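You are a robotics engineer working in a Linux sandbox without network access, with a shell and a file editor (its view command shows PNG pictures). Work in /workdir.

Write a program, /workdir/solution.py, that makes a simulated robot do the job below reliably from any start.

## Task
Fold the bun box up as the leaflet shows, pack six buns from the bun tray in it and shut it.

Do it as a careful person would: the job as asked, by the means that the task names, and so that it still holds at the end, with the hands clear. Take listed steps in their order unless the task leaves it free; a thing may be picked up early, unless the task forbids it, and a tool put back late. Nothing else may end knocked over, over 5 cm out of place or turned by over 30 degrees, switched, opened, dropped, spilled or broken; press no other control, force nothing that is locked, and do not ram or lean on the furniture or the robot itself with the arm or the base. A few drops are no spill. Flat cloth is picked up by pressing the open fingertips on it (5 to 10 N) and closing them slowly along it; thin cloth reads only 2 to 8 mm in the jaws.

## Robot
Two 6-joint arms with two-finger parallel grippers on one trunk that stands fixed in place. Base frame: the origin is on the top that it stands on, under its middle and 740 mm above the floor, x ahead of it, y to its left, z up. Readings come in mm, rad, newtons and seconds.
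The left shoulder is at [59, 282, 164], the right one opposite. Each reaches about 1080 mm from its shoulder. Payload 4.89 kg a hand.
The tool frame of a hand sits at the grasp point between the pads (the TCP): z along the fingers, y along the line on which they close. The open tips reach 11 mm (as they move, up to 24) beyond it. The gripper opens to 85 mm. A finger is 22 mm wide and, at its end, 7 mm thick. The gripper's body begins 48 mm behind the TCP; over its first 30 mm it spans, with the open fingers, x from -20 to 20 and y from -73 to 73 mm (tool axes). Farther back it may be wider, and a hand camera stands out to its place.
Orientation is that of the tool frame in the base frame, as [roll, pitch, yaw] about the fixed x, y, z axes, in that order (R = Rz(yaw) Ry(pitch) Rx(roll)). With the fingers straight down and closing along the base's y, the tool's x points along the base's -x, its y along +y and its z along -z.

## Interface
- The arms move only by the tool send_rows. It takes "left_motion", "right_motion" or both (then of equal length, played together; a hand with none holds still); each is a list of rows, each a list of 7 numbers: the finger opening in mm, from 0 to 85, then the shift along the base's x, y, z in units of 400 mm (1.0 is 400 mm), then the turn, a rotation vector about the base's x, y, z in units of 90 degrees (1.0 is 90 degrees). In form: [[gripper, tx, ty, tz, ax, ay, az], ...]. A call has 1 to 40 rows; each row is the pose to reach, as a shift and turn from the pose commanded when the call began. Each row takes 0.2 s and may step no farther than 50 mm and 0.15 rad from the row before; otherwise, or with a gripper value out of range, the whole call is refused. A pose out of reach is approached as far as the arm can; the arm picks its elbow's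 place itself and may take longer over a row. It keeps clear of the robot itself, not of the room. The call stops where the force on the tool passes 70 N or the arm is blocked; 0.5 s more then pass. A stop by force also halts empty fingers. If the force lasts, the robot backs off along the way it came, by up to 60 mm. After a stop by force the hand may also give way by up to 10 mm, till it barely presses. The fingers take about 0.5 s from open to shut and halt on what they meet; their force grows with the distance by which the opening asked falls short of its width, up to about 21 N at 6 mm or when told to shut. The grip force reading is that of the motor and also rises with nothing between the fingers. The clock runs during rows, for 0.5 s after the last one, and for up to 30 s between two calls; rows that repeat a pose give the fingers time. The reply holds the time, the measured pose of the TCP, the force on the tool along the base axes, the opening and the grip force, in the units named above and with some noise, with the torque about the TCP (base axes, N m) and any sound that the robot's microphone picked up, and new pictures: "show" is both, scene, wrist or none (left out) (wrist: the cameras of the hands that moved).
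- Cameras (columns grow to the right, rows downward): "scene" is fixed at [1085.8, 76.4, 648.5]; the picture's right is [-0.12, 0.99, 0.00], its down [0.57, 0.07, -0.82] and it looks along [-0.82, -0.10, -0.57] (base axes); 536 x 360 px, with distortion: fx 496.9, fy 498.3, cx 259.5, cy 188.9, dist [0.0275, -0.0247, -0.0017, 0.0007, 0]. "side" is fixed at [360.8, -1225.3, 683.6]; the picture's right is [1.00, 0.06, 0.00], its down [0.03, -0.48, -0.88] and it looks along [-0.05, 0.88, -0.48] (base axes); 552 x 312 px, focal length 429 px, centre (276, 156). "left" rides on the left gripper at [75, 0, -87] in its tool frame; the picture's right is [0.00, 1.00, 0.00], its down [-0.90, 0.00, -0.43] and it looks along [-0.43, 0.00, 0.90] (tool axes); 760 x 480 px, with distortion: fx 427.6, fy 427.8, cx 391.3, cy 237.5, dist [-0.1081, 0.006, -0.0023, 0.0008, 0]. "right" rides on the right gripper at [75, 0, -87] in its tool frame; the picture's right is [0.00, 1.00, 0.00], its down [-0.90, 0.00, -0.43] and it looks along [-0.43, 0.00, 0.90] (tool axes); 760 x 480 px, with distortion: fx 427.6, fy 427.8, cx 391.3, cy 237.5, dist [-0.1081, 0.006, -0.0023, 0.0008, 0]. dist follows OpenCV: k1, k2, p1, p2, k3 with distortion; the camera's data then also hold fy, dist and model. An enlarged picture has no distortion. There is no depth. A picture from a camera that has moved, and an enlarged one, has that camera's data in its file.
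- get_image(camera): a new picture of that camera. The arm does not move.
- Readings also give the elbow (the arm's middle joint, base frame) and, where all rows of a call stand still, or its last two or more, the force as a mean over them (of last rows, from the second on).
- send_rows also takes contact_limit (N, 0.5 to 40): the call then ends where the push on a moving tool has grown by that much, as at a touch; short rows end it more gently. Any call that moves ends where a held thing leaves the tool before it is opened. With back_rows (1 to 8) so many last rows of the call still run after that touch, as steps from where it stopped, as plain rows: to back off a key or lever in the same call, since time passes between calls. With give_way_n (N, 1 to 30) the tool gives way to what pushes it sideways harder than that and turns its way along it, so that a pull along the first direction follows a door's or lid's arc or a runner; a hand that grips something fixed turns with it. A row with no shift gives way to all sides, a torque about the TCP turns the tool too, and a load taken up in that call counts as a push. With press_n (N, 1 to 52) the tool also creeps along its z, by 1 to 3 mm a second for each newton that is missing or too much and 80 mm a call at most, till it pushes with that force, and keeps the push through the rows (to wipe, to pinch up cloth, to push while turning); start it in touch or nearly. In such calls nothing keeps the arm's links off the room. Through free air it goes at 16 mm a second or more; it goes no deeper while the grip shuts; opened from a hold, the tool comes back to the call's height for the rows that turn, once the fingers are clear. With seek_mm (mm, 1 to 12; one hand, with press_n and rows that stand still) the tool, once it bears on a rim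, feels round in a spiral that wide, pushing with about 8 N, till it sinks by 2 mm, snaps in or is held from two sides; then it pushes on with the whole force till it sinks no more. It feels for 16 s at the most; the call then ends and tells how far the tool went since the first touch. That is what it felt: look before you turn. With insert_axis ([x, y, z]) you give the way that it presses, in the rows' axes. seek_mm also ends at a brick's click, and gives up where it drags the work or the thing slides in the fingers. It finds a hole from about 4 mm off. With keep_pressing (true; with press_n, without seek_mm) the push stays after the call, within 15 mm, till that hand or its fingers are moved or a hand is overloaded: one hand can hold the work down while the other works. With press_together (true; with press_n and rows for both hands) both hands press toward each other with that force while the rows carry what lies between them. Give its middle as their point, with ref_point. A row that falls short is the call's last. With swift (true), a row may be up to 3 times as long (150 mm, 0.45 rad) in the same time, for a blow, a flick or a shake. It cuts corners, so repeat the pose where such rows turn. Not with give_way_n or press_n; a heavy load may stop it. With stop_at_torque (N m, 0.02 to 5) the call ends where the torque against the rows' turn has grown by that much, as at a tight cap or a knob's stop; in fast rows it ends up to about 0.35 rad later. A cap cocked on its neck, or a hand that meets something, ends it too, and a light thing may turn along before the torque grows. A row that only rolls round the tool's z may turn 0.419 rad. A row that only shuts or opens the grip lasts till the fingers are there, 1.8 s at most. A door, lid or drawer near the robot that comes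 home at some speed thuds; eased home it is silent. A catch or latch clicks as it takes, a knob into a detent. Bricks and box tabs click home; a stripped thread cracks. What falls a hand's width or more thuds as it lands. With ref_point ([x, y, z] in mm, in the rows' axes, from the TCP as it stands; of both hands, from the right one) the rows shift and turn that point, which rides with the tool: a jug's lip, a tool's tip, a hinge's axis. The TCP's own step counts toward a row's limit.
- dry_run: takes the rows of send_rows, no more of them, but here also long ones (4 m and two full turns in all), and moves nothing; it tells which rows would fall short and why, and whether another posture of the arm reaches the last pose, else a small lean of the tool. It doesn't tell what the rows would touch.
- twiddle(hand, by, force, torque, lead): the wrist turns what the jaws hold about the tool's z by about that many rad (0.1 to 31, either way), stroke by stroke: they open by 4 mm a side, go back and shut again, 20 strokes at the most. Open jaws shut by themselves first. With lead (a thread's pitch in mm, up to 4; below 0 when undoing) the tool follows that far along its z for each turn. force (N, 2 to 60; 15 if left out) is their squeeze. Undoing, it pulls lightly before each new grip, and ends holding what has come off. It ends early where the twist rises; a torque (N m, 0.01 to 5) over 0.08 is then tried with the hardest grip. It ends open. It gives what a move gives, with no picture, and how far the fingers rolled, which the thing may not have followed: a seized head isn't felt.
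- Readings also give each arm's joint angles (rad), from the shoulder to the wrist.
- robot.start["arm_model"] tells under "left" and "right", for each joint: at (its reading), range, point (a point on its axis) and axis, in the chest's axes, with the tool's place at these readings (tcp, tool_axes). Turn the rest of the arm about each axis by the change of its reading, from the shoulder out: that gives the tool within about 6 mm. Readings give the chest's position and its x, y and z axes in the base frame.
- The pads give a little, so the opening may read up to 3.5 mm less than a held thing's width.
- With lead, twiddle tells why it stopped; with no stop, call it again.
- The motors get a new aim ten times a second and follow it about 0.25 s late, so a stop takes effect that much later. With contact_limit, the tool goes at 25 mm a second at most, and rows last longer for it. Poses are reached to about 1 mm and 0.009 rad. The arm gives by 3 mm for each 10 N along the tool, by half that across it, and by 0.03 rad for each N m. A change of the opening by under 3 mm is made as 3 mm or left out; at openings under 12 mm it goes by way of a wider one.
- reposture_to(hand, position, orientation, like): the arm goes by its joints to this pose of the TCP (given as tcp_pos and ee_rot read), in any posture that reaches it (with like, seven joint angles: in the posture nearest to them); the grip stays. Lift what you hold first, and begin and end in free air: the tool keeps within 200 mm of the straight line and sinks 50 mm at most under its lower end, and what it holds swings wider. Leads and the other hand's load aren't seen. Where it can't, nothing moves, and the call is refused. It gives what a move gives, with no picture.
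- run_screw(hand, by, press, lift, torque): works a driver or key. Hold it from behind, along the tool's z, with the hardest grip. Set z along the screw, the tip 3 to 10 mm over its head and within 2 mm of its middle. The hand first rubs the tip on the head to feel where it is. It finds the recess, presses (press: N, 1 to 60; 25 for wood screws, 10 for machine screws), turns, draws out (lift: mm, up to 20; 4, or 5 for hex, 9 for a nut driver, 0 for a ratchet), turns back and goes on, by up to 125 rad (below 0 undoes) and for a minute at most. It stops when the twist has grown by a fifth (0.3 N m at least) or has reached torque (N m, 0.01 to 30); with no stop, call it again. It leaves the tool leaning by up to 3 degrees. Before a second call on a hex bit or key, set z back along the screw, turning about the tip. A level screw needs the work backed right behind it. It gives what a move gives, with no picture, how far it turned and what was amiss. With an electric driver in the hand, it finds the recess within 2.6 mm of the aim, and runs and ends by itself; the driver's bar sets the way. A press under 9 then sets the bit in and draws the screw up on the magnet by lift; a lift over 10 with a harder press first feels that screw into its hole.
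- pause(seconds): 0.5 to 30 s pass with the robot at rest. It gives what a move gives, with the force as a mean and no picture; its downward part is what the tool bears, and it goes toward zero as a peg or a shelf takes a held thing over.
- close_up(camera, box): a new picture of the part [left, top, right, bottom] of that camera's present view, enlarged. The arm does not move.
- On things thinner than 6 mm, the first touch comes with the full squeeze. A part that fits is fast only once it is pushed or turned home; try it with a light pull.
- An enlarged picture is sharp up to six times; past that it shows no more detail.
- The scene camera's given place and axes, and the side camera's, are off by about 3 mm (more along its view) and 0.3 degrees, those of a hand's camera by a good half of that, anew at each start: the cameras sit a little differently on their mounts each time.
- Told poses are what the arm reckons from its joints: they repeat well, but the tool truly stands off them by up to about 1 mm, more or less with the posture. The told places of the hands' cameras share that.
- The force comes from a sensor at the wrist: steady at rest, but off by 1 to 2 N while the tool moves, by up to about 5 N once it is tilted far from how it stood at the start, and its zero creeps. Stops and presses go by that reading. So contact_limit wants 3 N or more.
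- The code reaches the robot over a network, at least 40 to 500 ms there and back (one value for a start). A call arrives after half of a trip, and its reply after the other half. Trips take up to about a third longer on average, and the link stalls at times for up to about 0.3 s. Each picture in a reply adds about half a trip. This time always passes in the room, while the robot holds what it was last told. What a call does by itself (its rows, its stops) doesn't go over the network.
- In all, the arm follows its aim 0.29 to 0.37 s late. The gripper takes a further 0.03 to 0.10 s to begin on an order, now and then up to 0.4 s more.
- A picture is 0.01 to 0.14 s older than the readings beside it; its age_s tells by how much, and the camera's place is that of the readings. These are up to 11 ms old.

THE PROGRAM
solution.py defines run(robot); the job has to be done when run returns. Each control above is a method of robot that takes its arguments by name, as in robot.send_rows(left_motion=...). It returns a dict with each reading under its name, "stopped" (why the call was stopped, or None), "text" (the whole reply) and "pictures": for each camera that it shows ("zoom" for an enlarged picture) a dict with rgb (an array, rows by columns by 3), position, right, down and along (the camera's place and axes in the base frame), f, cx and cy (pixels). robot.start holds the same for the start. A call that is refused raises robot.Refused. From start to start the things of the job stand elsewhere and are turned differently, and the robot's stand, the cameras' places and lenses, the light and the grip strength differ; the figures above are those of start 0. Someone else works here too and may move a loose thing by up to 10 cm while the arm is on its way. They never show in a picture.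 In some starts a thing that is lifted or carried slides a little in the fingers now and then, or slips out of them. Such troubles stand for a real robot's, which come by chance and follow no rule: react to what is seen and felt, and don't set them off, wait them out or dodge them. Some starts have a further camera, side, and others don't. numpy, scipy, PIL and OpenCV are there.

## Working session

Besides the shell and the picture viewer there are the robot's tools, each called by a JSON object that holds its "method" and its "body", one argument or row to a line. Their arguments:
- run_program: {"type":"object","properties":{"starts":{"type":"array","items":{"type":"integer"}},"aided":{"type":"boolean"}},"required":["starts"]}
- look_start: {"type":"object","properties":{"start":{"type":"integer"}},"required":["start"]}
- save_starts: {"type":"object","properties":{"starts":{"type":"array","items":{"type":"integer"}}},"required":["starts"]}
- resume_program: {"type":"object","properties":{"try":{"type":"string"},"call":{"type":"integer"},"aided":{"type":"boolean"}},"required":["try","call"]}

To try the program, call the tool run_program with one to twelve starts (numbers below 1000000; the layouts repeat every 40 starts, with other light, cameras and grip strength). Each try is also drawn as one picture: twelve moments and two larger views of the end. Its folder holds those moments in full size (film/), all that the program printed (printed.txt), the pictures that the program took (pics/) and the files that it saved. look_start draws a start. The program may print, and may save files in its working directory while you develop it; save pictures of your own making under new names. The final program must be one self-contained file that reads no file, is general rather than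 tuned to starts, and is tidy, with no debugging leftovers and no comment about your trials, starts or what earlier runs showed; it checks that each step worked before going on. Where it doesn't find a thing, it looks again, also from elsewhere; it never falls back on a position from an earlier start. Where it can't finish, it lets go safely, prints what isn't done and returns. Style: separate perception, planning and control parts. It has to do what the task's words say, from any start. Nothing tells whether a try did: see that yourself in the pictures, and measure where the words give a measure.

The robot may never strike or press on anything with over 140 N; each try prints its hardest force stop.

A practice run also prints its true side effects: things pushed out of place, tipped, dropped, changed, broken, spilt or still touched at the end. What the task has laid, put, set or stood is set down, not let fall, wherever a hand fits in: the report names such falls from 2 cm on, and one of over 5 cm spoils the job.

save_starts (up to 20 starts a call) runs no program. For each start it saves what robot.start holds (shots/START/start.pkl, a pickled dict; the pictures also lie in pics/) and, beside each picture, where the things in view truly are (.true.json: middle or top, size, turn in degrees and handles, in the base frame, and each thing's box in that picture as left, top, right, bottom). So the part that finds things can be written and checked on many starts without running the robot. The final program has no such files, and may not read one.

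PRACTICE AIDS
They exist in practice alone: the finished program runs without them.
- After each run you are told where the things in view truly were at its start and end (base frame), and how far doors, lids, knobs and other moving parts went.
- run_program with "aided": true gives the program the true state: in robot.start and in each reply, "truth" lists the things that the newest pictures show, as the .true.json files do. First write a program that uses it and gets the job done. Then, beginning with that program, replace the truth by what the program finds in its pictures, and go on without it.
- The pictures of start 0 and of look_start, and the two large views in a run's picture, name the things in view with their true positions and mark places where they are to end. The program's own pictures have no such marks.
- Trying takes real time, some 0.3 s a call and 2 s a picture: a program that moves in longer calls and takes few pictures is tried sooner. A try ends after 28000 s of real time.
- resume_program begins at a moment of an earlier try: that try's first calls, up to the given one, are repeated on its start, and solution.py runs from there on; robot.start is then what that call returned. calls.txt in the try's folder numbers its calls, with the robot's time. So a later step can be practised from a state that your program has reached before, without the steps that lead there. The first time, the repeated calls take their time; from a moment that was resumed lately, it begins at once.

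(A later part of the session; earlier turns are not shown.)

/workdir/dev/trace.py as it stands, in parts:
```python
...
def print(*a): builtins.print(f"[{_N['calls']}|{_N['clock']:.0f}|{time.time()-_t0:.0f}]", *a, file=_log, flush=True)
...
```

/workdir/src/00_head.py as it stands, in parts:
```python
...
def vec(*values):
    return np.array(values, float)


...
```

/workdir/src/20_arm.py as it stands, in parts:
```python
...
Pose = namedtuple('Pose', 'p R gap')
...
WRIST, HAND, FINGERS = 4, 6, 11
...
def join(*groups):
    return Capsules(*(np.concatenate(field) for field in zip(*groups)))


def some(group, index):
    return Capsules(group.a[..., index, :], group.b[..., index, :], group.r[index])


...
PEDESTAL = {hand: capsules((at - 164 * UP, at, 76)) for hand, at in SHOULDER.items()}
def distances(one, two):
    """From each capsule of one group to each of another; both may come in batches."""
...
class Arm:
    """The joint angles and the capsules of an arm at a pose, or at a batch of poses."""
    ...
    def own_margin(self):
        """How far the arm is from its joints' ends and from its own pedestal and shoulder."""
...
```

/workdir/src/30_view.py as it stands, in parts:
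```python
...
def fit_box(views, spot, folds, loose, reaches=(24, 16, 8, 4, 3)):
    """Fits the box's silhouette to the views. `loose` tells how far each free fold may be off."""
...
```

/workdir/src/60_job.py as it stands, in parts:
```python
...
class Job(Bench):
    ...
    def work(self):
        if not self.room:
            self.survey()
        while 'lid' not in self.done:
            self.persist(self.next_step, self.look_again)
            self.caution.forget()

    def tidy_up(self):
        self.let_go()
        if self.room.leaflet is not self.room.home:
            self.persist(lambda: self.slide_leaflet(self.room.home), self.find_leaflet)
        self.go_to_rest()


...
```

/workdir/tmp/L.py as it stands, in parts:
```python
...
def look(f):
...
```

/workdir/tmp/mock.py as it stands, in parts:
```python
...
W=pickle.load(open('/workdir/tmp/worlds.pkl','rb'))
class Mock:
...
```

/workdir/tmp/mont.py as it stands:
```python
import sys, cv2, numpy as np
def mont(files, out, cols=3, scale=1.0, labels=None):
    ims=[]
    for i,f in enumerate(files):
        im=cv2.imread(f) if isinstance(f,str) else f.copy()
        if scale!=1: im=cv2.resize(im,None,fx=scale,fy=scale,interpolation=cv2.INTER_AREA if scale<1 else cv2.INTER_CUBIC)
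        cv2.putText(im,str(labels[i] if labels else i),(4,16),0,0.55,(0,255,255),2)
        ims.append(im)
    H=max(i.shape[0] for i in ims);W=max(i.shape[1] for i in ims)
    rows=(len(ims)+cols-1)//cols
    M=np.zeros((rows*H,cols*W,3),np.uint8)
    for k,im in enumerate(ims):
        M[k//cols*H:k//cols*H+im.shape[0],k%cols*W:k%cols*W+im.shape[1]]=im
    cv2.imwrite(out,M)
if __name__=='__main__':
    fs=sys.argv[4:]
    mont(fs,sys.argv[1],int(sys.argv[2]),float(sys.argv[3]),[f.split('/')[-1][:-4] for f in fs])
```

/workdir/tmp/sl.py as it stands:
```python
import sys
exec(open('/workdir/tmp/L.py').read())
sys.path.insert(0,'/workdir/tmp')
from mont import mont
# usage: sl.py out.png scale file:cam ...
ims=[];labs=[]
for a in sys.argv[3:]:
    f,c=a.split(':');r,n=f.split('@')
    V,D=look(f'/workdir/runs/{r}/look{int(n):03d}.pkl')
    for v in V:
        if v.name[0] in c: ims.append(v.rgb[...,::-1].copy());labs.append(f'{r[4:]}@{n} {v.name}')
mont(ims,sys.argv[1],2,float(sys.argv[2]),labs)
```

```bash
cd /workdir && cat src/30_view.py src/32_room.py
```

```text
# ---------------------------------------------------------------- perception

CARD_TINT = vec(0.17, 0.26)  # log(red / green) and log(green / blue) of the card; a bun has twice that


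class View:
    """A picture without distortion. `brown` is 0 on grey things, 1 on card and about 2 on a bun."""

    def __init__(self, picture, blockers, error):
        self.origin = vec(*picture['position'])
        self.axes = np.column_stack([picture[key] for key in ('right', 'down', 'along')])
        self.focal = vec(picture['f'], picture.get('fy', picture['f']))
        self.centre = vec(picture['cx'], picture['cy'])
        self.blockers, self.error = blockers, error
        rgb = np.float32(picture['rgb'])
        if picture.get('dist') is not None:
            K = np.diag([*self.focal, 1])
            K[:2, 2] = self.centre
            rgb = cv2.undistort(rgb, K, vec(*picture['dist']))
        self.size = vec(*rgb.shape[1::-1])
        logs = np.log(cv2.GaussianBlur(rgb, (0, 0), 0.7) + 6)
        self.light = logs.mean(2)
        tint = logs[..., :2] - logs[..., 1:]
        lit = tint[self.light >= min(np.log(70), np.percentile(self.light, 95))]
        low, high = np.percentile(lit.sum(1), (10, 35))
        tint -= np.median(lit[(lit.sum(1) >= low) & (lit.sum(1) <= high)], 0)
        self.brown = np.float32(np.minimum(tint.sum(2) / CARD_TINT.sum(),
                                           tint[..., 0] / CARD_TINT[0] + 0.4))

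    def project(self, points, mount=None):
        """Pixels of points; mount shifts and turns the camera in its own axes."""
        p = (points - self.origin) @ self.axes
        if mount is not None:
            p = p - mount[:3] - np.cross(np.radians(mount[3:]), p - mount[:3])
        return p[..., :2] / np.maximum(p[..., 2:], 10) * self.focal + self.centre

    def frames(self, pixels):
        return ((pixels > 3) & (pixels < self.size - 4)).all(-1)

    def sees(self, points):
        """Which points are in the picture and not hidden by the robot."""
        seen = self.frames(self.project(points)) & ((points - self.origin) @ self.axes[:, 2] > 30)
        ends = points[seen][:, None]
        rays = Capsules(ends * 0 + self.origin, ends, vec(0))
        seen[seen] = clearance(rays, self.blockers) > 4
        return seen

    def uncovered(self):
        """An image that is 1 where the robot is not in the picture."""
        pixels = np.stack(np.meshgrid(*(np.arange(4, size, 8) for size in self.size)), -1)
        ends = self.origin + 2000 * np.dstack([(pixels - self.centre) / self.focal,
                                               np.ones(pixels.shape[:2])]) @ self.axes.T
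        rays = Capsules(0 * ends[..., None, :] + self.origin, ends[..., None, :], vec(0))
        return cv2.resize(np.uint8(clearance(rays, self.blockers) > 4), self.brown.shape[::-1])

    def from_above(self, image, height, step):
        """An image as it lies on a level plane, and where it shows that plane."""
        seen = np.uint8(self.sees(table_grid(height, 10)))
        pixels = self.project(table_grid(height, step))
        seen = cv2.resize(cv2.erode(seen, None), pixels.shape[1::-1]) > 0
        return sample(image, pixels), seen & self.frames(pixels)


TABLE_LOW, TABLE_HIGH = vec(-500, -800), vec(900, 800)


def table_grid(height, step):
    """Points over the robot's surroundings, indexed by x and y."""
    x, y = np.meshgrid(*(np.arange(low + step / 2, high, step)
                         for low, high in zip(TABLE_LOW, TABLE_HIGH)), indexing='ij')
    return np.stack([x, y, 0 * x + height], -1)


def sample(image, pixels):
    pixels = np.float32(np.clip(pixels, -9, 9999))
    return cv2.remap(image, pixels[..., 0], pixels[..., 1], cv2.INTER_LINEAR,
                     borderMode=cv2.BORDER_REPLICATE)


def box_solids(spot, folds):
    """The corners of each panel."""
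    return [to_world(spot, np.vstack([on_panel(frame, PANELS[name].outline, level)
                                      for level in (0, CARD)]))
            for name, frame in panel_frames(folds).items()]


def filled(shape, clouds):
    mask = np.zeros(shape, np.uint8)
    for cloud in clouds:
        hull = cv2.convexHull(np.int32(np.clip(cloud, -5000, 5000) * 8))
        cv2.fillConvexPoly(mask, hull, 1, shift=3)
    return mask


def search_box(views, folds, near=(200, 0)):
    """The spot at which the box's shape covers the card in the views best."""
    step, half = 5, 90
    maps = []
    for view in views:
        brown, seen = view.from_above(view.brown, CARD, step)
        maps.append(np.float32(np.clip(1 - 2.5 * abs(brown - 1), -1, 1) * seen))
    best = (-np.inf, None)
    for yaw in range(0, 360, 5):
        solids, score = box_solids((*near, yaw), folds), 0
        for view, card in zip(views, maps):
            eye = view.origin
            shadows = [eye + (s - eye) * (eye[2] - CARD) / np.maximum(eye[2] - s[:, 2:], 40)
                       for s in solids]
            inside = filled((2 * half + 1,) * 2, [(s[:, 1::-1] - near[::-1]) / step + half
                                                  for s in shadows])
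            pattern = 2 * np.float32(inside) - cv2.dilate(inside, np.ones((11, 11)))
            score = score + cv2.filter2D(card, -1, pattern, borderType=cv2.BORDER_CONSTANT)
        at = np.unravel_index(score.argmax(), score.shape)
        best = max(best, (score[at], (*(TABLE_LOW + (vec(*at) + 0.5) * step), yaw)))
    return vec(*best[1])


OUTLINES = {name: along_outline(panel.outline, 6) for name, panel in PANELS.items()}


def outline_points(spot, folds):
    """Points along the panels' edges: on the underside, on the top, and a little farther along."""
    parts = []
    for name, frame in panel_frames(folds).items():
        points, ways = OUTLINES[name]
        parts.append([on_panel(frame, points, 0), on_panel(frame, points, CARD),
                      on_panel(frame, points + ways, 0)])
    return to_world(spot, np.concatenate(parts, 1))


def silhouette(view, spot, folds, mount):
    """The edge points that stand against the background: level, index, pixel and outward normal."""
    points = outline_points(spot, folds)
    under, top, farther = pixels = view.project(points, mount)
    mask = filled(view.brown.shape, [view.project(s, mount) for s in box_solids(spot, folds)])
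    index = np.tile(np.flatnonzero(view.sees(points[1])), 2)
    normal = unit(farther - under)[index, ::-1] * vec(1, -1)
    normal[len(index) // 2:] *= -1
    level = np.int_(dot((top - under)[index], normal) > 0)
    at = pixels[level, index]
    if not len(at):
        return level, index, at, normal
    beside = at[:, None] + normal[:, None] * vec(2.5, 5, 8)[:, None]
    keep = (sample(mask, beside) == 0).all(1) & view.frames(beside).all(1)
    return level[keep], index[keep], at[keep], normal[keep]


def edge_offsets(view, at, normal, reach):
    """How far out along each normal the card ends, and whether it does so within reach."""
    steps = np.arange(-reach - 3, reach + 4.)
    line = at[:, None] + normal[:, None] * steps[:, None]
    brown = np.clip(sample(view.brown, line), 0, 1.2)
    inner, outer = (brown[:, :-6] + brown[:, 1:-5]) / 2, (brown[:, 5:-1] + brown[:, 6:]) / 2
    drop = (inner - outer) * (inner > 0.7) * (outer < 0.6) * view.frames(line[:, 3:-3])
    slope = brown[:, 2:-4] - brown[:, 4:-2]
    best = (drop * (1 + slope) * (1 - 0.3 * abs(steps[3:-3]) / reach)).argmax(1)
    rows = np.arange(len(at))
    window = brown[rows[:, None], best[:, None] + np.arange(1, 6)]
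    share = (window - outer[rows, best, None]) / np.maximum(drop[rows, best, None], 0.1)
    return steps[best + 3] + share.sum(1) - 2.5, drop[rows, best] > 0.35


Fit = namedtuple('Fit', 'spot folds share error')


def fit_box(views, spot, folds, loose, reaches=(24, 16, 8, 4, 3)):
    """Fits the box's silhouette to the views. `loose` tells how far each free fold may be off."""
    names, size = list(loose), 3 + len(loose)
    start = np.concatenate([spot, [folds.get(name, 0) for name in names], np.zeros(6 * len(views))])
    spread = np.concatenate([(40, 40, 15), list(loose.values())]
                            + [np.repeat((view.error, view.error / 10), 3) for view in views])
    state = start.copy()

    def shape(values):
        return values[:3], {**folds, **dict(zip(names, values[3:]))}

    for reach in reaches:
        nudged = [outline_points(*shape(state[:size] + 0.1 * e)) for e in np.eye(size)]
        points = outline_points(*shape(state[:size]))
        slopes, misses, wanted = [np.zeros((0, len(state)))], [np.zeros(0)], 0
        for i, view in enumerate(views):
            own = slice(size + 6 * i, size + 6 * i + 6)
            level, index, at, normal = silhouette(view, *shape(state[:size]), state[own])
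            if not len(at):
                continue
            offset, found = edge_offsets(view, at, normal, reach)
            moved = [view.project(p[level, index], state[own]) for p in nudged]
            moved += [view.project(points[level, index], state[own] + 0.1 * e) for e in np.eye(6)]
            slope = np.zeros((len(at), len(state)))
            slope[:, np.r_[:size, own]] = dot(np.array(moved) - at, normal).T / 0.1
            slopes.append(slope[found])
            misses.append(offset[found])
            wanted += len(at)
        slope, miss = np.vstack(slopes), np.concatenate(misses)
        change = np.zeros(len(state))
        for scale in (reach, reach / 2, reach / 4, reach / 4):
            weight = 1 / (1 + ((miss - slope @ change) / scale) ** 2) ** 2 / reach ** 2
            doubt = np.linalg.inv(slope.T * weight @ slope + np.diag(spread ** -2.))
            change = doubt @ (slope.T * weight @ miss + (start - state) / spread ** 2)
        state += change
    share = np.sum(abs(miss - slope @ change) < 2) / (wanted + 10)
    return Fit(*shape(state[:size]), share, np.sqrt(doubt[0, 0] + doubt[1, 1] + 4 * doubt[2, 2]))


def shows_rather(views, spot, folds, instead):
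    """From -1 to 1: how much more the views show the box with these folds than with the others."""
    votes = [np.zeros(0)]
    for view in views:
        one, two = (filled(view.brown.shape, [view.project(s) for s in box_solids(spot, shape)])
                    for shape in (folds, instead))
        for shape, mask, sign in ((folds, one > two, 1), (instead, two > one, -1)):
            points = outline_points(spot, shape)[1]
            points = np.vstack([points, (points + np.roll(points, 5, 0)) / 2])
            points = points[view.sees(points)]
            if len(points):
                pixels = view.project(points)[:, None] + 4 * heading(np.arange(0, 360, 60))[:, :2]
                telling = (sample(cv2.erode(np.uint8(mask), None), pixels) > 0) & view.frames(pixels)
                votes.append(sign * np.sign(sample(view.brown, pixels)[telling] - 0.55) / view.error)
    votes = np.concatenate(votes)
    return votes.sum() / (abs(votes).sum() + 5)


def in_ring(image, step, inner, outer):
    """The mean of a map between two distances from each of its points."""
    span = np.arange(-44, 45, step)
    radius = np.hypot(*np.meshgrid(span, span))
    ring = (radius >= inner) & (radius < outer)
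    return cv2.filter2D(np.float32(image), -1, ring / ring.sum(), borderType=cv2.BORDER_CONSTANT)


def search_tray(views):
    """The tray's spot, from the pattern of its buns, and how clearly each bun shows."""
    step, best = 4, (-np.inf,)
    maps = [view.from_above(view.brown, BUN_LEVEL, step) for view in views]
    crust = (sum(np.clip(4 * (brown - 1.3), -1, 1) * seen for brown, seen in maps)
             / (sum(seen for _, seen in maps) + 0.1))
    scores = 0.6 * in_ring(crust, step, 0, 28) - 0.4 * in_ring(crust, step, 35, 44)
    for yaw in range(0, 180, 2):
        shifts = np.int_(np.round(to_world((0, 0, yaw), TRAY_PLACES)[:, :2] / step))
        each = np.array([np.roll(scores, -shift, (0, 1)) for shift in shifts])
        total = np.maximum(each, 0).sum(0)
        i, j = np.unravel_index(total.argmax(), total.shape)
        best = max(best, (total[i, j], i, j, yaw, list(each[:, i, j])))
    return vec(*(TABLE_LOW + (vec(*best[1:3]) + 0.5) * step), best[3]), vec(*best[4])


def find_buns(view):
    """The buns that a close view shows, the clearest first: brown discs with specks of sugar."""
    step, buns = 2, []
    brown, seen = view.from_above(view.brown, BUN_LEVEL, step)
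    plain = cv2.morphologyEx(brown, cv2.MORPH_CLOSE, np.ones((5, 5)))
    crust = np.float32(np.clip(4 * (plain - 1.55), -1, 1) * seen)
    specks = np.clip(plain - brown - 0.2, 0, 0.5) * seen * (plain > 1.3)
    sugar = np.clip((in_ring(specks, step, 0, 20) - in_ring(specks, step, 22, 30)) / 0.08, -1, 1)
    while True:
        disc = 0.8 * in_ring(crust, step, 18, 31) - 0.2 * in_ring(crust, step, 35, 42)
        scores = disc + 0.25 * cv2.GaussianBlur(sugar, (0, 0), 2)
        if scores.max() < 0.7:
            return buns
        i, j = np.unravel_index(scores.argmax(), scores.shape)
        buns.append(vec(*(TABLE_LOW + (vec(i, j) + 0.5) * step), 0))
        cv2.circle(crust, (int(j), int(i)), BUN_RADIUS // step, -1, -1)


def follow_tray(tray, before, now):
    """Where the tray stands now: it has been moved if its buns have moved as one."""
    if min(len(before), len(now)) < 2:
        return tray
    shifts = vec(5, 5, 3) * list(itertools.product(range(-22, 23), range(-22, 23), range(-8, 9)))
    spots = tray + shifts
    places = to_local(tray, before) @ yaw_matrix(spots[:, 2]).swapaxes(1, 2) + (spots * (1, 1, 0))[:, None]
    misses = np.minimum(norm(places[:, :, None] - np.array(now)).min(1), 15).sum(1)
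    return spots[np.argmin(misses + 14 * shifts.any(1) + norm(shifts) / 20)]


def shows_bun(view, place):
    """From -1 to 1: how much a close view shows a bun at a place."""
    points = place + BUN_LEVEL * UP + np.vstack([r * heading(np.arange(0, 360, 15)) for r in (15, 22)])
    return np.mean(np.sign(sample(view.brown, view.project(points)[None]) - 1.55) * view.sees(points))


# The leaflet's pictures as ellipses: the middle (across and up the board), half axes and slant.
LEAFLET_PICTURES = [(u, 223, 45, 21, 25) for u in (-151, -50, 51, 152)] + [
    (-150, 143, 41, 23, 20), (-53, 143, 45, 24, -25), (52, 143, 42, 25, 35), (152, 141, 32, 33, 0),
    (-148, 55, 44, 25, -10), (-28, 54, 54, 32, -10), (126, 51, 50, 38, 0)]


def on_leaflet(points):
    u, v = np.transpose(points)
    return np.stack([u, v * sin(LEAFLET_LEAN), v * cos(LEAFLET_LEAN)], -1)


def spots_near(spot, across, along, turned):
    """A grid of spots round this one, over these ranges in its own frame."""
    grid = np.array(list(itertools.product(range(-across, across + 1, 20),
                                           range(-along, along + 1, 20), [0])))
    return np.vstack([to_world(spot, grid) + (spot[2] + yaw) * UP
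                      for yaw in range(-turned, turned + 1, 5)])


def leaflet_marks(step):
    """Points on the leaflet, and their colour: from -1 on the paper to 1 on a picture."""
    grid = np.array(list(itertools.product(np.arange(-200, 201, step), np.arange(12, 280, step), [0])))
    radius = np.min([norm(to_local((u, v, slant), grid)[:, :2] / half)
                     for u, v, *half, slant in LEAFLET_PICTURES], 0)
    return on_leaflet(grid[:, :2]), np.clip(4 * (1 - radius), -1, 1)


def search_leaflet(views, spots):
    """The spot of the leaflet's foot, near one of these spots, and how well it matches (up to 1)."""
    images = [np.dstack([cv2.GaussianBlur(np.clip(view.brown, 0, 1.2), (0, 0), 1.5), view.uncovered()])
              for view in views]

    def scores(spots, marks, colour):
        feet = spots * vec(1, 1, 0)
        points = marks @ yaw_matrix(spots[:, 2]).swapaxes(1, 2) + feet[:, None]
        total, weight = 0, 0.6
        for view, image in zip(views, images):
            pixels = view.project(points)
            brown, free = np.moveaxis(sample(image, pixels), -1, 0)
            facing = dot(unit(view.origin - feet), heading(spots[:, 2] - 90) + UP / 2) > 0.3
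            seen = view.frames(pixels) * (free > 0.9) * facing[:, None]
            one, two = (seen * (values - (values * seen).sum(1, keepdims=True)
                                / (seen.sum(1, keepdims=True) + 1e-6)) for values in (brown, colour))
            total = total + seen.mean(1) * dot(one, two) / (norm(one) * norm(two) + 0.5)
            weight = weight + seen.mean(1)
        return total / weight

    for size, step in ((1, 28.5), (0.5, 20), (0.3, 12.5), (0.15, 12.5), (0, 10)):
        pattern = leaflet_marks(step)
        found = np.concatenate([scores(part, *pattern)
                                for part in np.array_split(spots, 1 + len(spots) // 1000)])
        best = spots[np.argsort(-found)[:int(1 + 30 * size)]]
        spots = (best[:, None] + size * vec(10, 10, 2.5) * list(
            itertools.product((-1, 0, 1), repeat=3))).reshape(-1, 3)
    return best[0], found.max()


def search_table_edge(views, leaflet, on_table):
    """The table's front edge: the sharp step in colour that the views agree on at the table's height.

    Gives a spot on the edge with y toward the wall, and by how much that line beats all others.
    """
    step, maps, lines = 2, [], []
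    for view in views:
        colour = np.dstack([view.light / 0.05, view.brown / 0.15]).astype(np.float32)
        without_joints = cv2.medianBlur(cv2.morphologyEx(colour, cv2.MORPH_CLOSE, np.ones((5, 5))), 3)
        colour, seen = view.from_above(without_joints, 0, step)
        bare = cv2.erode(np.uint8(seen & (colour[..., 1] < 4)), np.ones((7, 7)), borderValue=0)
        maps.append(np.dstack([colour, bare]).astype(np.float32))
    for yaw in leaflet[2] + np.arange(-32, 32, 0.5):
        inward = heading(yaw + 90)
        foot = leaflet[:2] @ inward[:2]
        offsets = np.arange(foot - 740, min(foot - 460, np.min(on_table @ inward)), step)
        if len(offsets) < 5:
            continue
        points = np.arange(-800, 800, 8)[:, None] * heading(yaw) + offsets[:, None, None] * inward
        cells = ((points[..., :2] - TABLE_LOW) / step - 0.5)[..., ::-1]
        total = 0
        for view, image in zip(views, maps):
            strip = sample(image, cells)
            slope = cv2.blur((strip[2:] - strip[:-2])[..., :2], (9, 1))
            sharp = np.minimum(norm(slope) - norm(cv2.blur(slope, (1, 15))), 1)
            votes = ((sharp - 0.3) * strip[1:-1, :, 2]).sum(1)
            total = total + cv2.dilate(votes, np.ones(1 + 2 * int(view.error))).ravel()
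        lines += zip(total, offsets[1:], itertools.repeat(yaw))
    best, offset, yaw = max(lines, default=(0, 0, 0))
    rival = max((score for score, at, _ in lines if abs(at - offset) > 25), default=0)
    return offset * heading(yaw + 90) + yaw * UP, best - max(rival, 0)
```

```bash
cd /workdir && cat tmp/P.py; cat tmp/L.py; cat > tmp/t1.py <<'E'
exec(open('/workdir/tmp/L.py').read())
V,D=look('/workdir/runs/064_start354/look068.pkl')
print(D['call'])
p=Pose(*D['poses']['right']);print(p.p,p.R[:,2])
for z in (125,58,37.3,34,30):
    a=Arm('right',p._replace(p=vec(193,-219,z)-(p.R[:,2]*20)*(1,1,0)))
    print(z,a.bend,a.lean,a.roll,a.own_margin(),distances(some(a.body,slice(WRIST,None)),PEDESTAL['right']).ravel(), distances(some(a.body, slice(WRIST + 1, None)), some(a.body, slice(2))).min(0))
E
python3 tmp/t1.py
```

```text
import sys,pickle,glob,time,json
sys.path.insert(0,'/workdir/tmp')
def src(*fs):
    for f in fs: exec(compile(open(f).read(),f,'exec'),globals())
src(*[f for f in sorted(glob.glob('/workdir/src/*.py')) if f[13]<'5'])
np.set_printoptions(precision=1,suppress=True,linewidth=200)
from lay import layout
def pose_of(r,h): return Pose(vec(*r[h+'_tcp_pos']),Rotation.from_euler('xyz',r[h+'_ee_rot']).as_matrix(),max(0,r[h+'_finger_gap']))
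def views_of(r,cams=('left','right','scene'),arms=None):
    A={h:Arm(h,pose_of(arms or r,h)).body for h in HANDS};V=[]
    for c,p in r['pictures'].items():
        if c not in cams: continue
        B=join(MAST,*PEDESTAL.values(),*[some(A[h],np.r_[:WRIST,HAND+3:13]) if h==c else A[h] for h in HANDS])
        v=View(p,B,1.5 if c in HANDS else 4);v.rgb=p['rgb'];v.name=c
        K=np.diag([*v.focal,1]);K[:2,2]=v.centre
        if p.get('dist') is not None: v.rgb=cv2.undistort(p['rgb'],K,vec(*p['dist']))
        V.append(v)
    return V
def surveys():
    for d in sorted(glob.glob('/workdir/runs/*/survey.pkl')):
        n=int(d.split('start')[1].split('/')[0]);D=pickle.load(open(d,'rb'))
        yield n,D
def overlay(v,spot,folds):
    im=v.rgb[:,:,::-1].copy()
    l,i,at,n=silhouette(v,spot,folds,np.zeros(6))
    if len(at):
        o,f=edge_offsets(v,at,n,4)
        for p,k in zip(at,f): cv2.circle(im,tuple(np.int32(p*8)),8,(0,255,0) if k else (0,0,255),-1,shift=3)
    return im
exec(open('/workdir/tmp/P.py').read())
def look(f):
    D=pickle.load(open(f,'rb'));A={h:Arm(h,Pose(*D['poses'][h])).body for h in HANDS};V=[]
    for c,p in D['pics'].items():
        p={**p,'rgb':cv2.imdecode(p['rgb'],1)}
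        B=join(MAST,*PEDESTAL.values(),*[some(A[h],np.r_[:WRIST,HAND+3:13]) if h==c else A[h] for h in HANDS])
        v=View(p,B,1.5 if c in HANDS else 4);v.name=c;K=np.diag([*v.focal,1]);K[:2,2]=v.centre
        v.rgb=cv2.undistort(p['rgb'],K,vec(*p['dist'])) if p.get('dist') is not None else p['rgb'];V.append(v)
    return V,D
572
[ 195.2 -207.6  125.4] [ 0.  0. -1.]
125 148.3353563177251 -40.059591905846275 6.930612246199868 25.119537353515625 [101.2 137.1 142.6 136.3  83.8 185.  133.5 172.8 138.8] [45.1 59.9]
58 156.7778585746374 -31.170918556270653 6.930612246199868 9.666424276087781 [ 43.6  87.8 125.8 133.4  74.1 185.  132.4 172.8 138.7] [31.8 42.8]
37.3 159.14742032373346 -26.474938641535587 6.930612246199868 2.557739028799631 [ 27.4  74.8 124.2 133.4  74.1 185.  132.4 172.8 138.7] [30.9 26.9]
34 159.51035320389036 -25.6108274303479 6.930612246199868 1.4689403883289174 [ 24.9  72.8 124.1 133.4  74.1 185.  132.4 172.8 138.7] [28.1 24.5]
30 159.94405719602446 -24.516801209071712 6.930612246199868 0.1678284119266209 [ 21.9  70.5 124.1 133.4  74.1 185.  132.4 172.8 138.7] [24.9 21.5]
```

```bash
cd /workdir && for r in 061 062; do for d in runs/${r}_*; do echo -n "${d: -12} n=$(grep -c BUNX $d/log.txt) lost=$(grep -c 'Trying' $d/log.txt) maxF="; grep -oE " g 4[0-9.]+ [0-9.]+" $d/log.txt | awk '{print $3}' | sort -n | tail -4 | tr '\n' ' '; echo; done; done; grep -h -B4 "Trying" runs/062_*/log.txt | cut -c1-150 | grep -E "grip|lift|_exp|Trying" | head -50
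```

```text
061_start241 n=36 lost=0 maxF=7.1 7.2 7.5 7.7 
061_start244 n=54 lost=0 maxF=5.3 6.5 22.2 22.7 
061_start245 n=36 lost=0 maxF=3.4 3.5 3.7 6.0 
061_start247 n=36 lost=5 maxF=4.4 4.5 4.8 18.7 
061_start249 n=36 lost=0 maxF=3.2 3.2 3.2 3.9 
061_start251 n=36 lost=0 maxF=3.3 3.3 3.9 3.9 
061_start254 n=36 lost=0 maxF=3.9 4.2 4.6 8.4 
061_start256 n=36 lost=0 maxF=3.2 3.8 4.4 22.4 
061_start259 n=36 lost=0 maxF=3.9 4.2 6.4 10.3 
061_start261 n=54 lost=0 maxF=7.9 8.2 8.2 8.7 
061_start264 n=36 lost=0 maxF=3.9 4.0 4.2 4.3 
061_start268 n=36 lost=0 maxF=4.1 4.3 9.1 10.1 
062_start241 n=30 lost=0 maxF=2.0 2.0 2.3 2.9 
062_start244 n=28 lost=2 maxF=2.3 2.3 2.4 3.3 
062_start245 n=24 lost=1 maxF=2.6 2.9 2.9 3.5 
062_start249 n=29 lost=1 maxF=2.7 3.5 3.9 5.3 
062_start259 n=30 lost=0 maxF=2.4 2.4 2.6 3.9 
062_start261 n=30 lost=0 maxF=3.0 3.4 3.6 5.5 
062_start264 n=30 lost=0 maxF=2.5 2.8 3.1 4.8 
062_start268 n=30 lost=0 maxF=2.2 2.3 2.3 2.4 
[106|187|413]    _exp/lower r 7 [255.5 -34.1  34.1] F [-0.2, 0.7, 0.1] O [0.2, -0.8, -0.2] g 70.0 0.0  
[107|188|416]    _exp/grip r 3 [255.5 -34.1  34.5] F [-0.4, 1.0, 1.4] O [0.3, -1.0, -0.1] g 48.8 1.3  
[108|190|419]    _exp/lift r 4 [254.9 -33.9  99.7] F [-0.1, -0.1, -0.4] O [0.4, -0.8, -0.5] g 48.5 0.9  
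[109|191|423]    _run_code/_exp r 5 [255.2 -33.9 100.2] F [0.5, 0.3, 0.4] O [0.4, -1.2, -0.4] g 47.9 0.0 stopped in row 5 (right hand): the held thing
[113|196|429] Trying the right hand: stopped in row 5 (right hand): the held thing left the tool; the commanded pose is now the measured one
[223|370|750]    _exp/lower r 6 [366.2 -95.4  34.6] F [-0.8, 0.2, 0.4] O [0.6, -0.2, -0.5] g 70.4 0.0  
[224|372|753]    _exp/grip r 3 [366.2 -95.5  34.2] F [-0.6, 0.7, 2.1] O [0.4, -0.2, -0.6] g 47.9 1.4  
[225|374|756]    _exp/lift r 4 [365.9 -95.5  99. ] F [0.0, 0.3, -0.5] O [0.6, -0.1, -0.6] g 47.3 0.0 stopped in row 4 (right hand): the held thing lef
[229|378|762] Trying the right hand: stopped in row 4 (right hand): the held thing left the tool; the commanded pose is now the measured one
[95|169|330]    _exp/lift r 3 [320.6  54.9  60.7] F [-0.2, -0.7, -0.4] O [0.7, -0.4, -0.1] g 66.6 0.0  
[96|171|332]    _exp/lower r 4 [324.3  51.   33.6] F [-0.1, -0.1, 0.3] O [0.5, -0.1, 0.2] g 70.4 0.1  
[97|173|335]    _exp/grip r 3 [324.7  51.1  34.5] F [-0.6, 0.1, 3.0] O [0.7, -0.7, 0.1] g 45.4 2.4  
[98|174|340]    _exp/lift r 4 [324.4  51.3 100. ] F [0.5, -0.2, -0.3] O [0.6, -0.5, 0.2] g 47.7 0.1 stopped in row 4 (right hand): the held thing left
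[102|179|346] Trying the right hand: stopped in row 4 (right hand): the held thing left the tool; the commanded pose is now the measured one
[96|193|371]    _exp/lower r 4 [ 406.2 -128.6   33.7] F [0.2, 0.2, 0.0] O [0.5, 0.3, 0.2] g 70.1 0.0  
[97|195|374]    _exp/grip r 3 [ 406.3 -128.6   34.1] F [0.3, 0.5, 1.5] O [0.4, 0.0, 0.1] g 48.5 1.4  
[98|196|378]    _exp/lift r 4 [ 406.1 -128.9  100.8] F [-0.2, 0.2, -0.5] O [0.6, 0.2, 0.0] g 48.7 0.7  
[99|199|384]    _run_code/_exp r 5 [ 406.7 -128.3  100.2] F [-0.2, 0.2, 0.0] O [0.7, 0.1, 0.3] g 48.0 0.0 stopped in row 5 (right hand): the held thin
[103|204|394] Trying the right hand: stopped in row 5 (right hand): the held thing left the tool; the commanded pose is now the measured one
```

```bash
cd /workdir && grep -hE "take_bun/grip" runs/058_start261/log.txt | cut -c1-140 | head -24; echo; grep -hE "_exp/grip|_exp/lift" runs/061_start241/log.txt | grep -B1 -A3 -E " g 4[0-9.]+ [5-9]\.[0-9]" | cut -c1-140 | head -30
```

```text
[354|825|1616]    take_bun/grip r 3 [188.2 -38.9  34.3] F [-0.2, 0.1, 1.4] O [0.2, -0.8, 1.4] g 46.4 7.6 stopped in row 3 (right hand): the 
[355|827|1618]    take_bun/grip r 1 [188.2 -38.9  34.1] F [-0.3, -0.2, 0.5] O [0.4, -0.4, 1.5] g 54.1 0.1  
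[395|887|1673]    take_bun/grip r 3 [191.3  60.7  34.3] F [-0.2, -0.8, 0.6] O [-0.3, -1.6, 1.4] g 47.3 6.6 stopped in row 3 (right hand): th
[396|888|1674]    take_bun/grip r 1 [191.9  60.5  33.7] F [-0.2, -0.4, 0.7] O [-0.3, -1.3, 1.6] g 46.4 6.1 stopped in row 1 (right hand): th
[397|890|1676]    take_bun/grip r 1 [191.9  60.5  34.1] F [0.1, -0.6, 1.2] O [-0.1, -1.3, 1.4] g 46.1 3.9 stopped in row 1 (right hand): the
[398|891|1677]    take_bun/grip r 1 [191.9  60.6  34.2] F [-0.2, -0.3, 0.9] O [-0.4, -1.4, 1.4] g 45.2 1.5  
[414|920|1700]    take_bun/grip r 3 [210.6 -27.7  33.8] F [-0.4, -0.3, 1.9] O [0.0, -1.4, 1.6] g 46.8 9.2 stopped in row 3 (right hand): the
[415|922|1701]    take_bun/grip r 1 [210.7 -27.7  34.4] F [-0.2, 0.2, 1.7] O [0.0, -0.9, 1.4] g 46.8 8.4 stopped in row 1 (right hand): the 
[416|923|1702]    take_bun/grip r 1 [210.8 -27.6  33.9] F [0.1, 0.1, 1.0] O [0.1, -1.4, 1.5] g 47.3 6.2 stopped in row 1 (right hand): the h
[417|925|1704]    take_bun/grip r 1 [210.5 -27.5  34.1] F [0.3, -0.3, 0.4] O [-0.3, -1.1, 1.3] g 46.1 6.2 stopped in row 1 (right hand): the
[418|926|1705]    take_bun/grip r 1 [210.5 -27.5  33.7] F [0.0, -0.5, 1.3] O [-0.1, -1.2, 1.6] g 45.6 1.6 stopped in row 1 (right hand): the
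[419|928|1707]    take_bun/grip r 1 [211.3 -27.9  34. ] F [-0.4, -0.4, 1.5] O [0.2, -1.4, 1.4] g 46.4 5.1 stopped in row 1 (right hand): the
[420|929|1708]    take_bun/grip r 1 [211.3 -27.9  34.2] F [-0.3, -0.2, 1.4] O [0.2, -1.3, 1.1] g 45.2 2.2  
[436|958|1733]    take_bun/grip r 3 [276.   83.8  35.1] F [-0.2, 0.1, 3.7] O [0.0, -1.3, 1.3] g 45.2 3.6  
[452|988|1758]    take_bun/grip r 3 [299.8  -6.1  34.7] F [-0.3, 0.1, 3.3] O [-0.1, -1.5, 1.6] g 44.9 3.5  
[470|1022|1783]    take_bun/grip r 3 [364.5 103.9  33.9] F [-0.1, -0.2, 1.0] O [0.7, -1.6, 1.1] g 47.3 6.4 stopped in row 3 (right hand): th
[471|1023|1784]    take_bun/grip r 1 [364.5 103.9  34.3] F [0.0, -0.5, 2.8] O [0.8, -1.6, 1.5] g 46.8 5.0 stopped in row 1 (right hand): the
[472|1024|1785]    take_bun/grip r 1 [364.5 103.4  33.6] F [-0.3, -0.5, 0.9] O [0.6, -1.7, 1.4] g 48.5 7.8 stopped in row 1 (right hand): th
[473|1025|1786]    take_bun/grip r 1 [364.5 104.7  34.1] F [-0.6, -0.2, 0.8] O [0.5, -1.6, 1.3] g 47.6 9.8 stopped in row 1 (right hand): th
[474|1027|1788]    take_bun/grip r 1 [364.5 104.8  33.9] F [0.1, 0.1, 0.7] O [0.4, -1.7, 1.4] g 46.1 7.4 stopped in row 1 (right hand): the 
[475|1028|1789]    take_bun/grip r 1 [364.5 104.8  34.3] F [0.0, -0.3, 1.1] O [0.5, -1.8, 1.5] g 46.4 4.8 stopped in row 1 (right hand): the
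[476|1029|1790]    take_bun/grip r 1 [364.5 104.8  34.6] F [0.4, 0.3, 1.5] O [0.4, -2.0, 1.6] g 45.2 3.0  
[492|1059|1813]    take_bun/grip r 3 [385.4  17.5  34.1] F [0.1, 0.0, 2.8] O [0.5, -2.1, 1.4] g 45.2 2.3  
```

```bash
cd /workdir && cat > tmp/t2.py <<'E'
exec(open('/workdir/tmp/L.py').read())
S=[dict(zip(('back','lid','flap'),a)) for a in ((89,92,88),(87,78,88),(68,55,62),(50,50,54),(44,9,54),(30,6,52),(18,4,52))]
for r,ns in (('064_start347',(63,64,65,68,71,75,76,77,79)),):
  for n in ns:
    V,D=look(f'/workdir/runs/{r}/look{n:03d}.pkl')
    T={t['name'][8:]:t['now'] for t in D['truth'] if 'now' in t}
    out=[]
    for s in S:
        folds={**D['folds'],**s}
        f=fit_box(V,D['spot'],folds,{k:8 if k in s else 3 for k in folds})
        out.append(f"{f.share:.2f}:{f.folds['back']:.0f},{f.folds['lid']:.0f}")
    print(n,T.get('back wall'),T.get('lid'),*out)
E
python3 tmp/t2.py; python3 tmp/sl.py tmp/a.png 0.6 064_start347@65:lrs 064_start347@77:lrs
```

```text
63 34.7 6.5 0.74:93,86 0.77:94,82 0.52:64,53 0.68:45,47 0.93:38,9 0.96:33,8 0.92:25,9
64 34.7 6.5 0.75:92,88 0.76:93,83 0.64:63,52 0.65:43,43 0.97:35,6 0.97:32,9 0.88:26,8
65 28.6 5.7 0.70:92,88 0.75:94,84 0.61:65,53 0.70:48,48 0.88:43,8 0.92:27,6 0.93:26,8
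68 28.5 5.7 0.71:92,88 0.76:93,84 0.61:65,52 0.69:48,48 0.88:42,8 0.93:27,6 0.94:25,9
71 28.4 5.6 0.71:90,90 0.76:93,84 0.61:65,53 0.70:48,48 0.88:43,9 0.92:27,6 0.93:25,9
75 28.7 5.7 0.65:93,86 0.71:97,81 0.38:74,56 0.50:50,50 0.81:32,3 0.93:29,6 0.94:26,9
76 28.4 5.7 0.62:92,89 0.71:96,83 0.56:68,55 0.57:50,50 0.94:31,4 0.94:28,8 0.95:26,10
77 28.4 5.7 0.62:92,89 0.71:96,83 0.57:68,55 0.58:51,50 0.93:31,4 0.95:28,8 0.95:26,10
79 87.5 93.1 0.97:89,91 0.94:90,87 0.73:89,55 0.66:66,53 0.72:44,9 0.71:30,6 0.70:18,4
```

View /workdir/tmp/a.png

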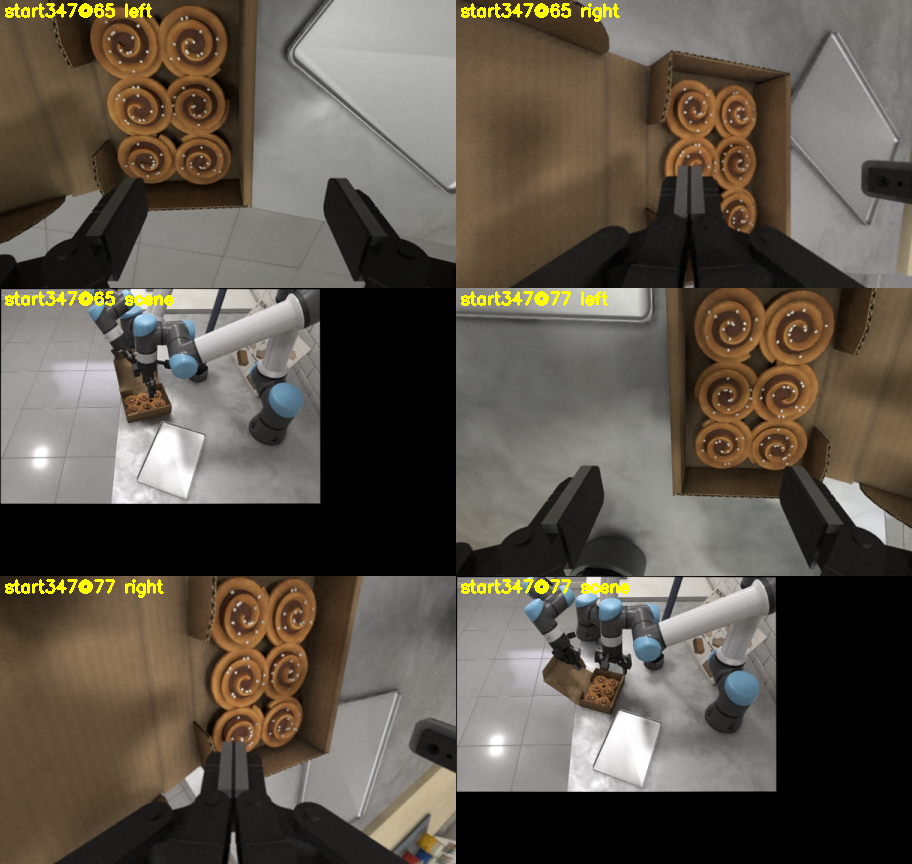

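```bash
cd /workdir && cp -r src tmp/src_bak_064 && cat tmp/ed.py && cat > tmp/mem.py <<'E'
import tracemalloc,sys,resource
exec(open('/workdir/tmp/mock.py').read().split("if __name__")[0])
import builtins
peaks={}
def watch(owner,name):
    f=owner[name] if isinstance(owner,dict) else getattr(owner,name)
    def w(*a,**k):
        base=tracemalloc.get_traced_memory()[0];tracemalloc.reset_peak();t=time.time()
        r=f(*a,**k);p=tracemalloc.get_traced_memory()[1]
        o=peaks.get(name,(0,0,0));peaks[name]=(max(o[0],(p-base)>>20),max(o[1],p>>20),round(o[2]+time.time()-t,1));return r
    owner.__setitem__(name,w) if isinstance(owner,dict) else setattr(owner,name,w)
for o,n in ((Moves,'__init__'),(Moves,'extend'),(globals(),'choose'),(globals(),'make_step'),(globals(),'plan_travel'),(globals(),'plan_leaflet_grips'),(globals(),'leaflet_aside')): watch(o,n)
for n in map(int,sys.argv[1:]):
    w=W[n];R=Mock(n);out=[];t=time.time();job=Job(R);tracemalloc.start();peaks.clear()
    try: job.work();job.tidy_up()
    except Trouble as e: out.append('FAIL '+str(e))
    builtins.print(n,' '.join(out),peaks,resource.getrusage(0).ru_maxrss>>10,round(time.time()-t),flush=True)
E
(timeout 560 python3 tmp/mem.py 24 > tmp/m0.txt &) ; timeout 560 python3 tmp/mem.py 12; cat tmp/m0.txt
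```

```text
def sub(path, a, b):
    s = open(path).read(); assert s.count(a) == 1, (path, a, s.count(a)); open(path, 'w').write(s.replace(a, b))
def cut(path, a, b, new):
    s = open(path).read(); i = s.index(a); j = s.index(b, i) if b else len(s); open(path, 'w').write(s[:i] + new + s[j:])
H, B, A, V, R2, R, W, P, T, C, K, J = ('/workdir/src/' + n + '.py' for n in '00_head 10_box 20_arm 30_view 32_room 40_room 42_ways 44_plan 46_route 50_arms 52_skills 60_job'.split())
12 P L80 P rwL >l(59,-151,23) lwR >l(134,-126,38) rfeR rbeL >l(159,-151,93) lfeL >l(359,-151,128) lbeR frR rwiR >l(384,-126,93) flR lwiR baR >l(334,-126,88) buL buL buL buL buL buR >l(259,-126,83) liL L80 {'make_step': (4, 18, 56.3), 'choose': (24, 47, 28.8), '__init__': (565, 578, 11.5), 'extend': (102, 122, 21.3), 'leaflet_aside': (28, 34, 2.2), 'plan_travel': (6, 17, 46.5), 'plan_leaflet_grips': (28, 34, 12.0)} 709 203
```

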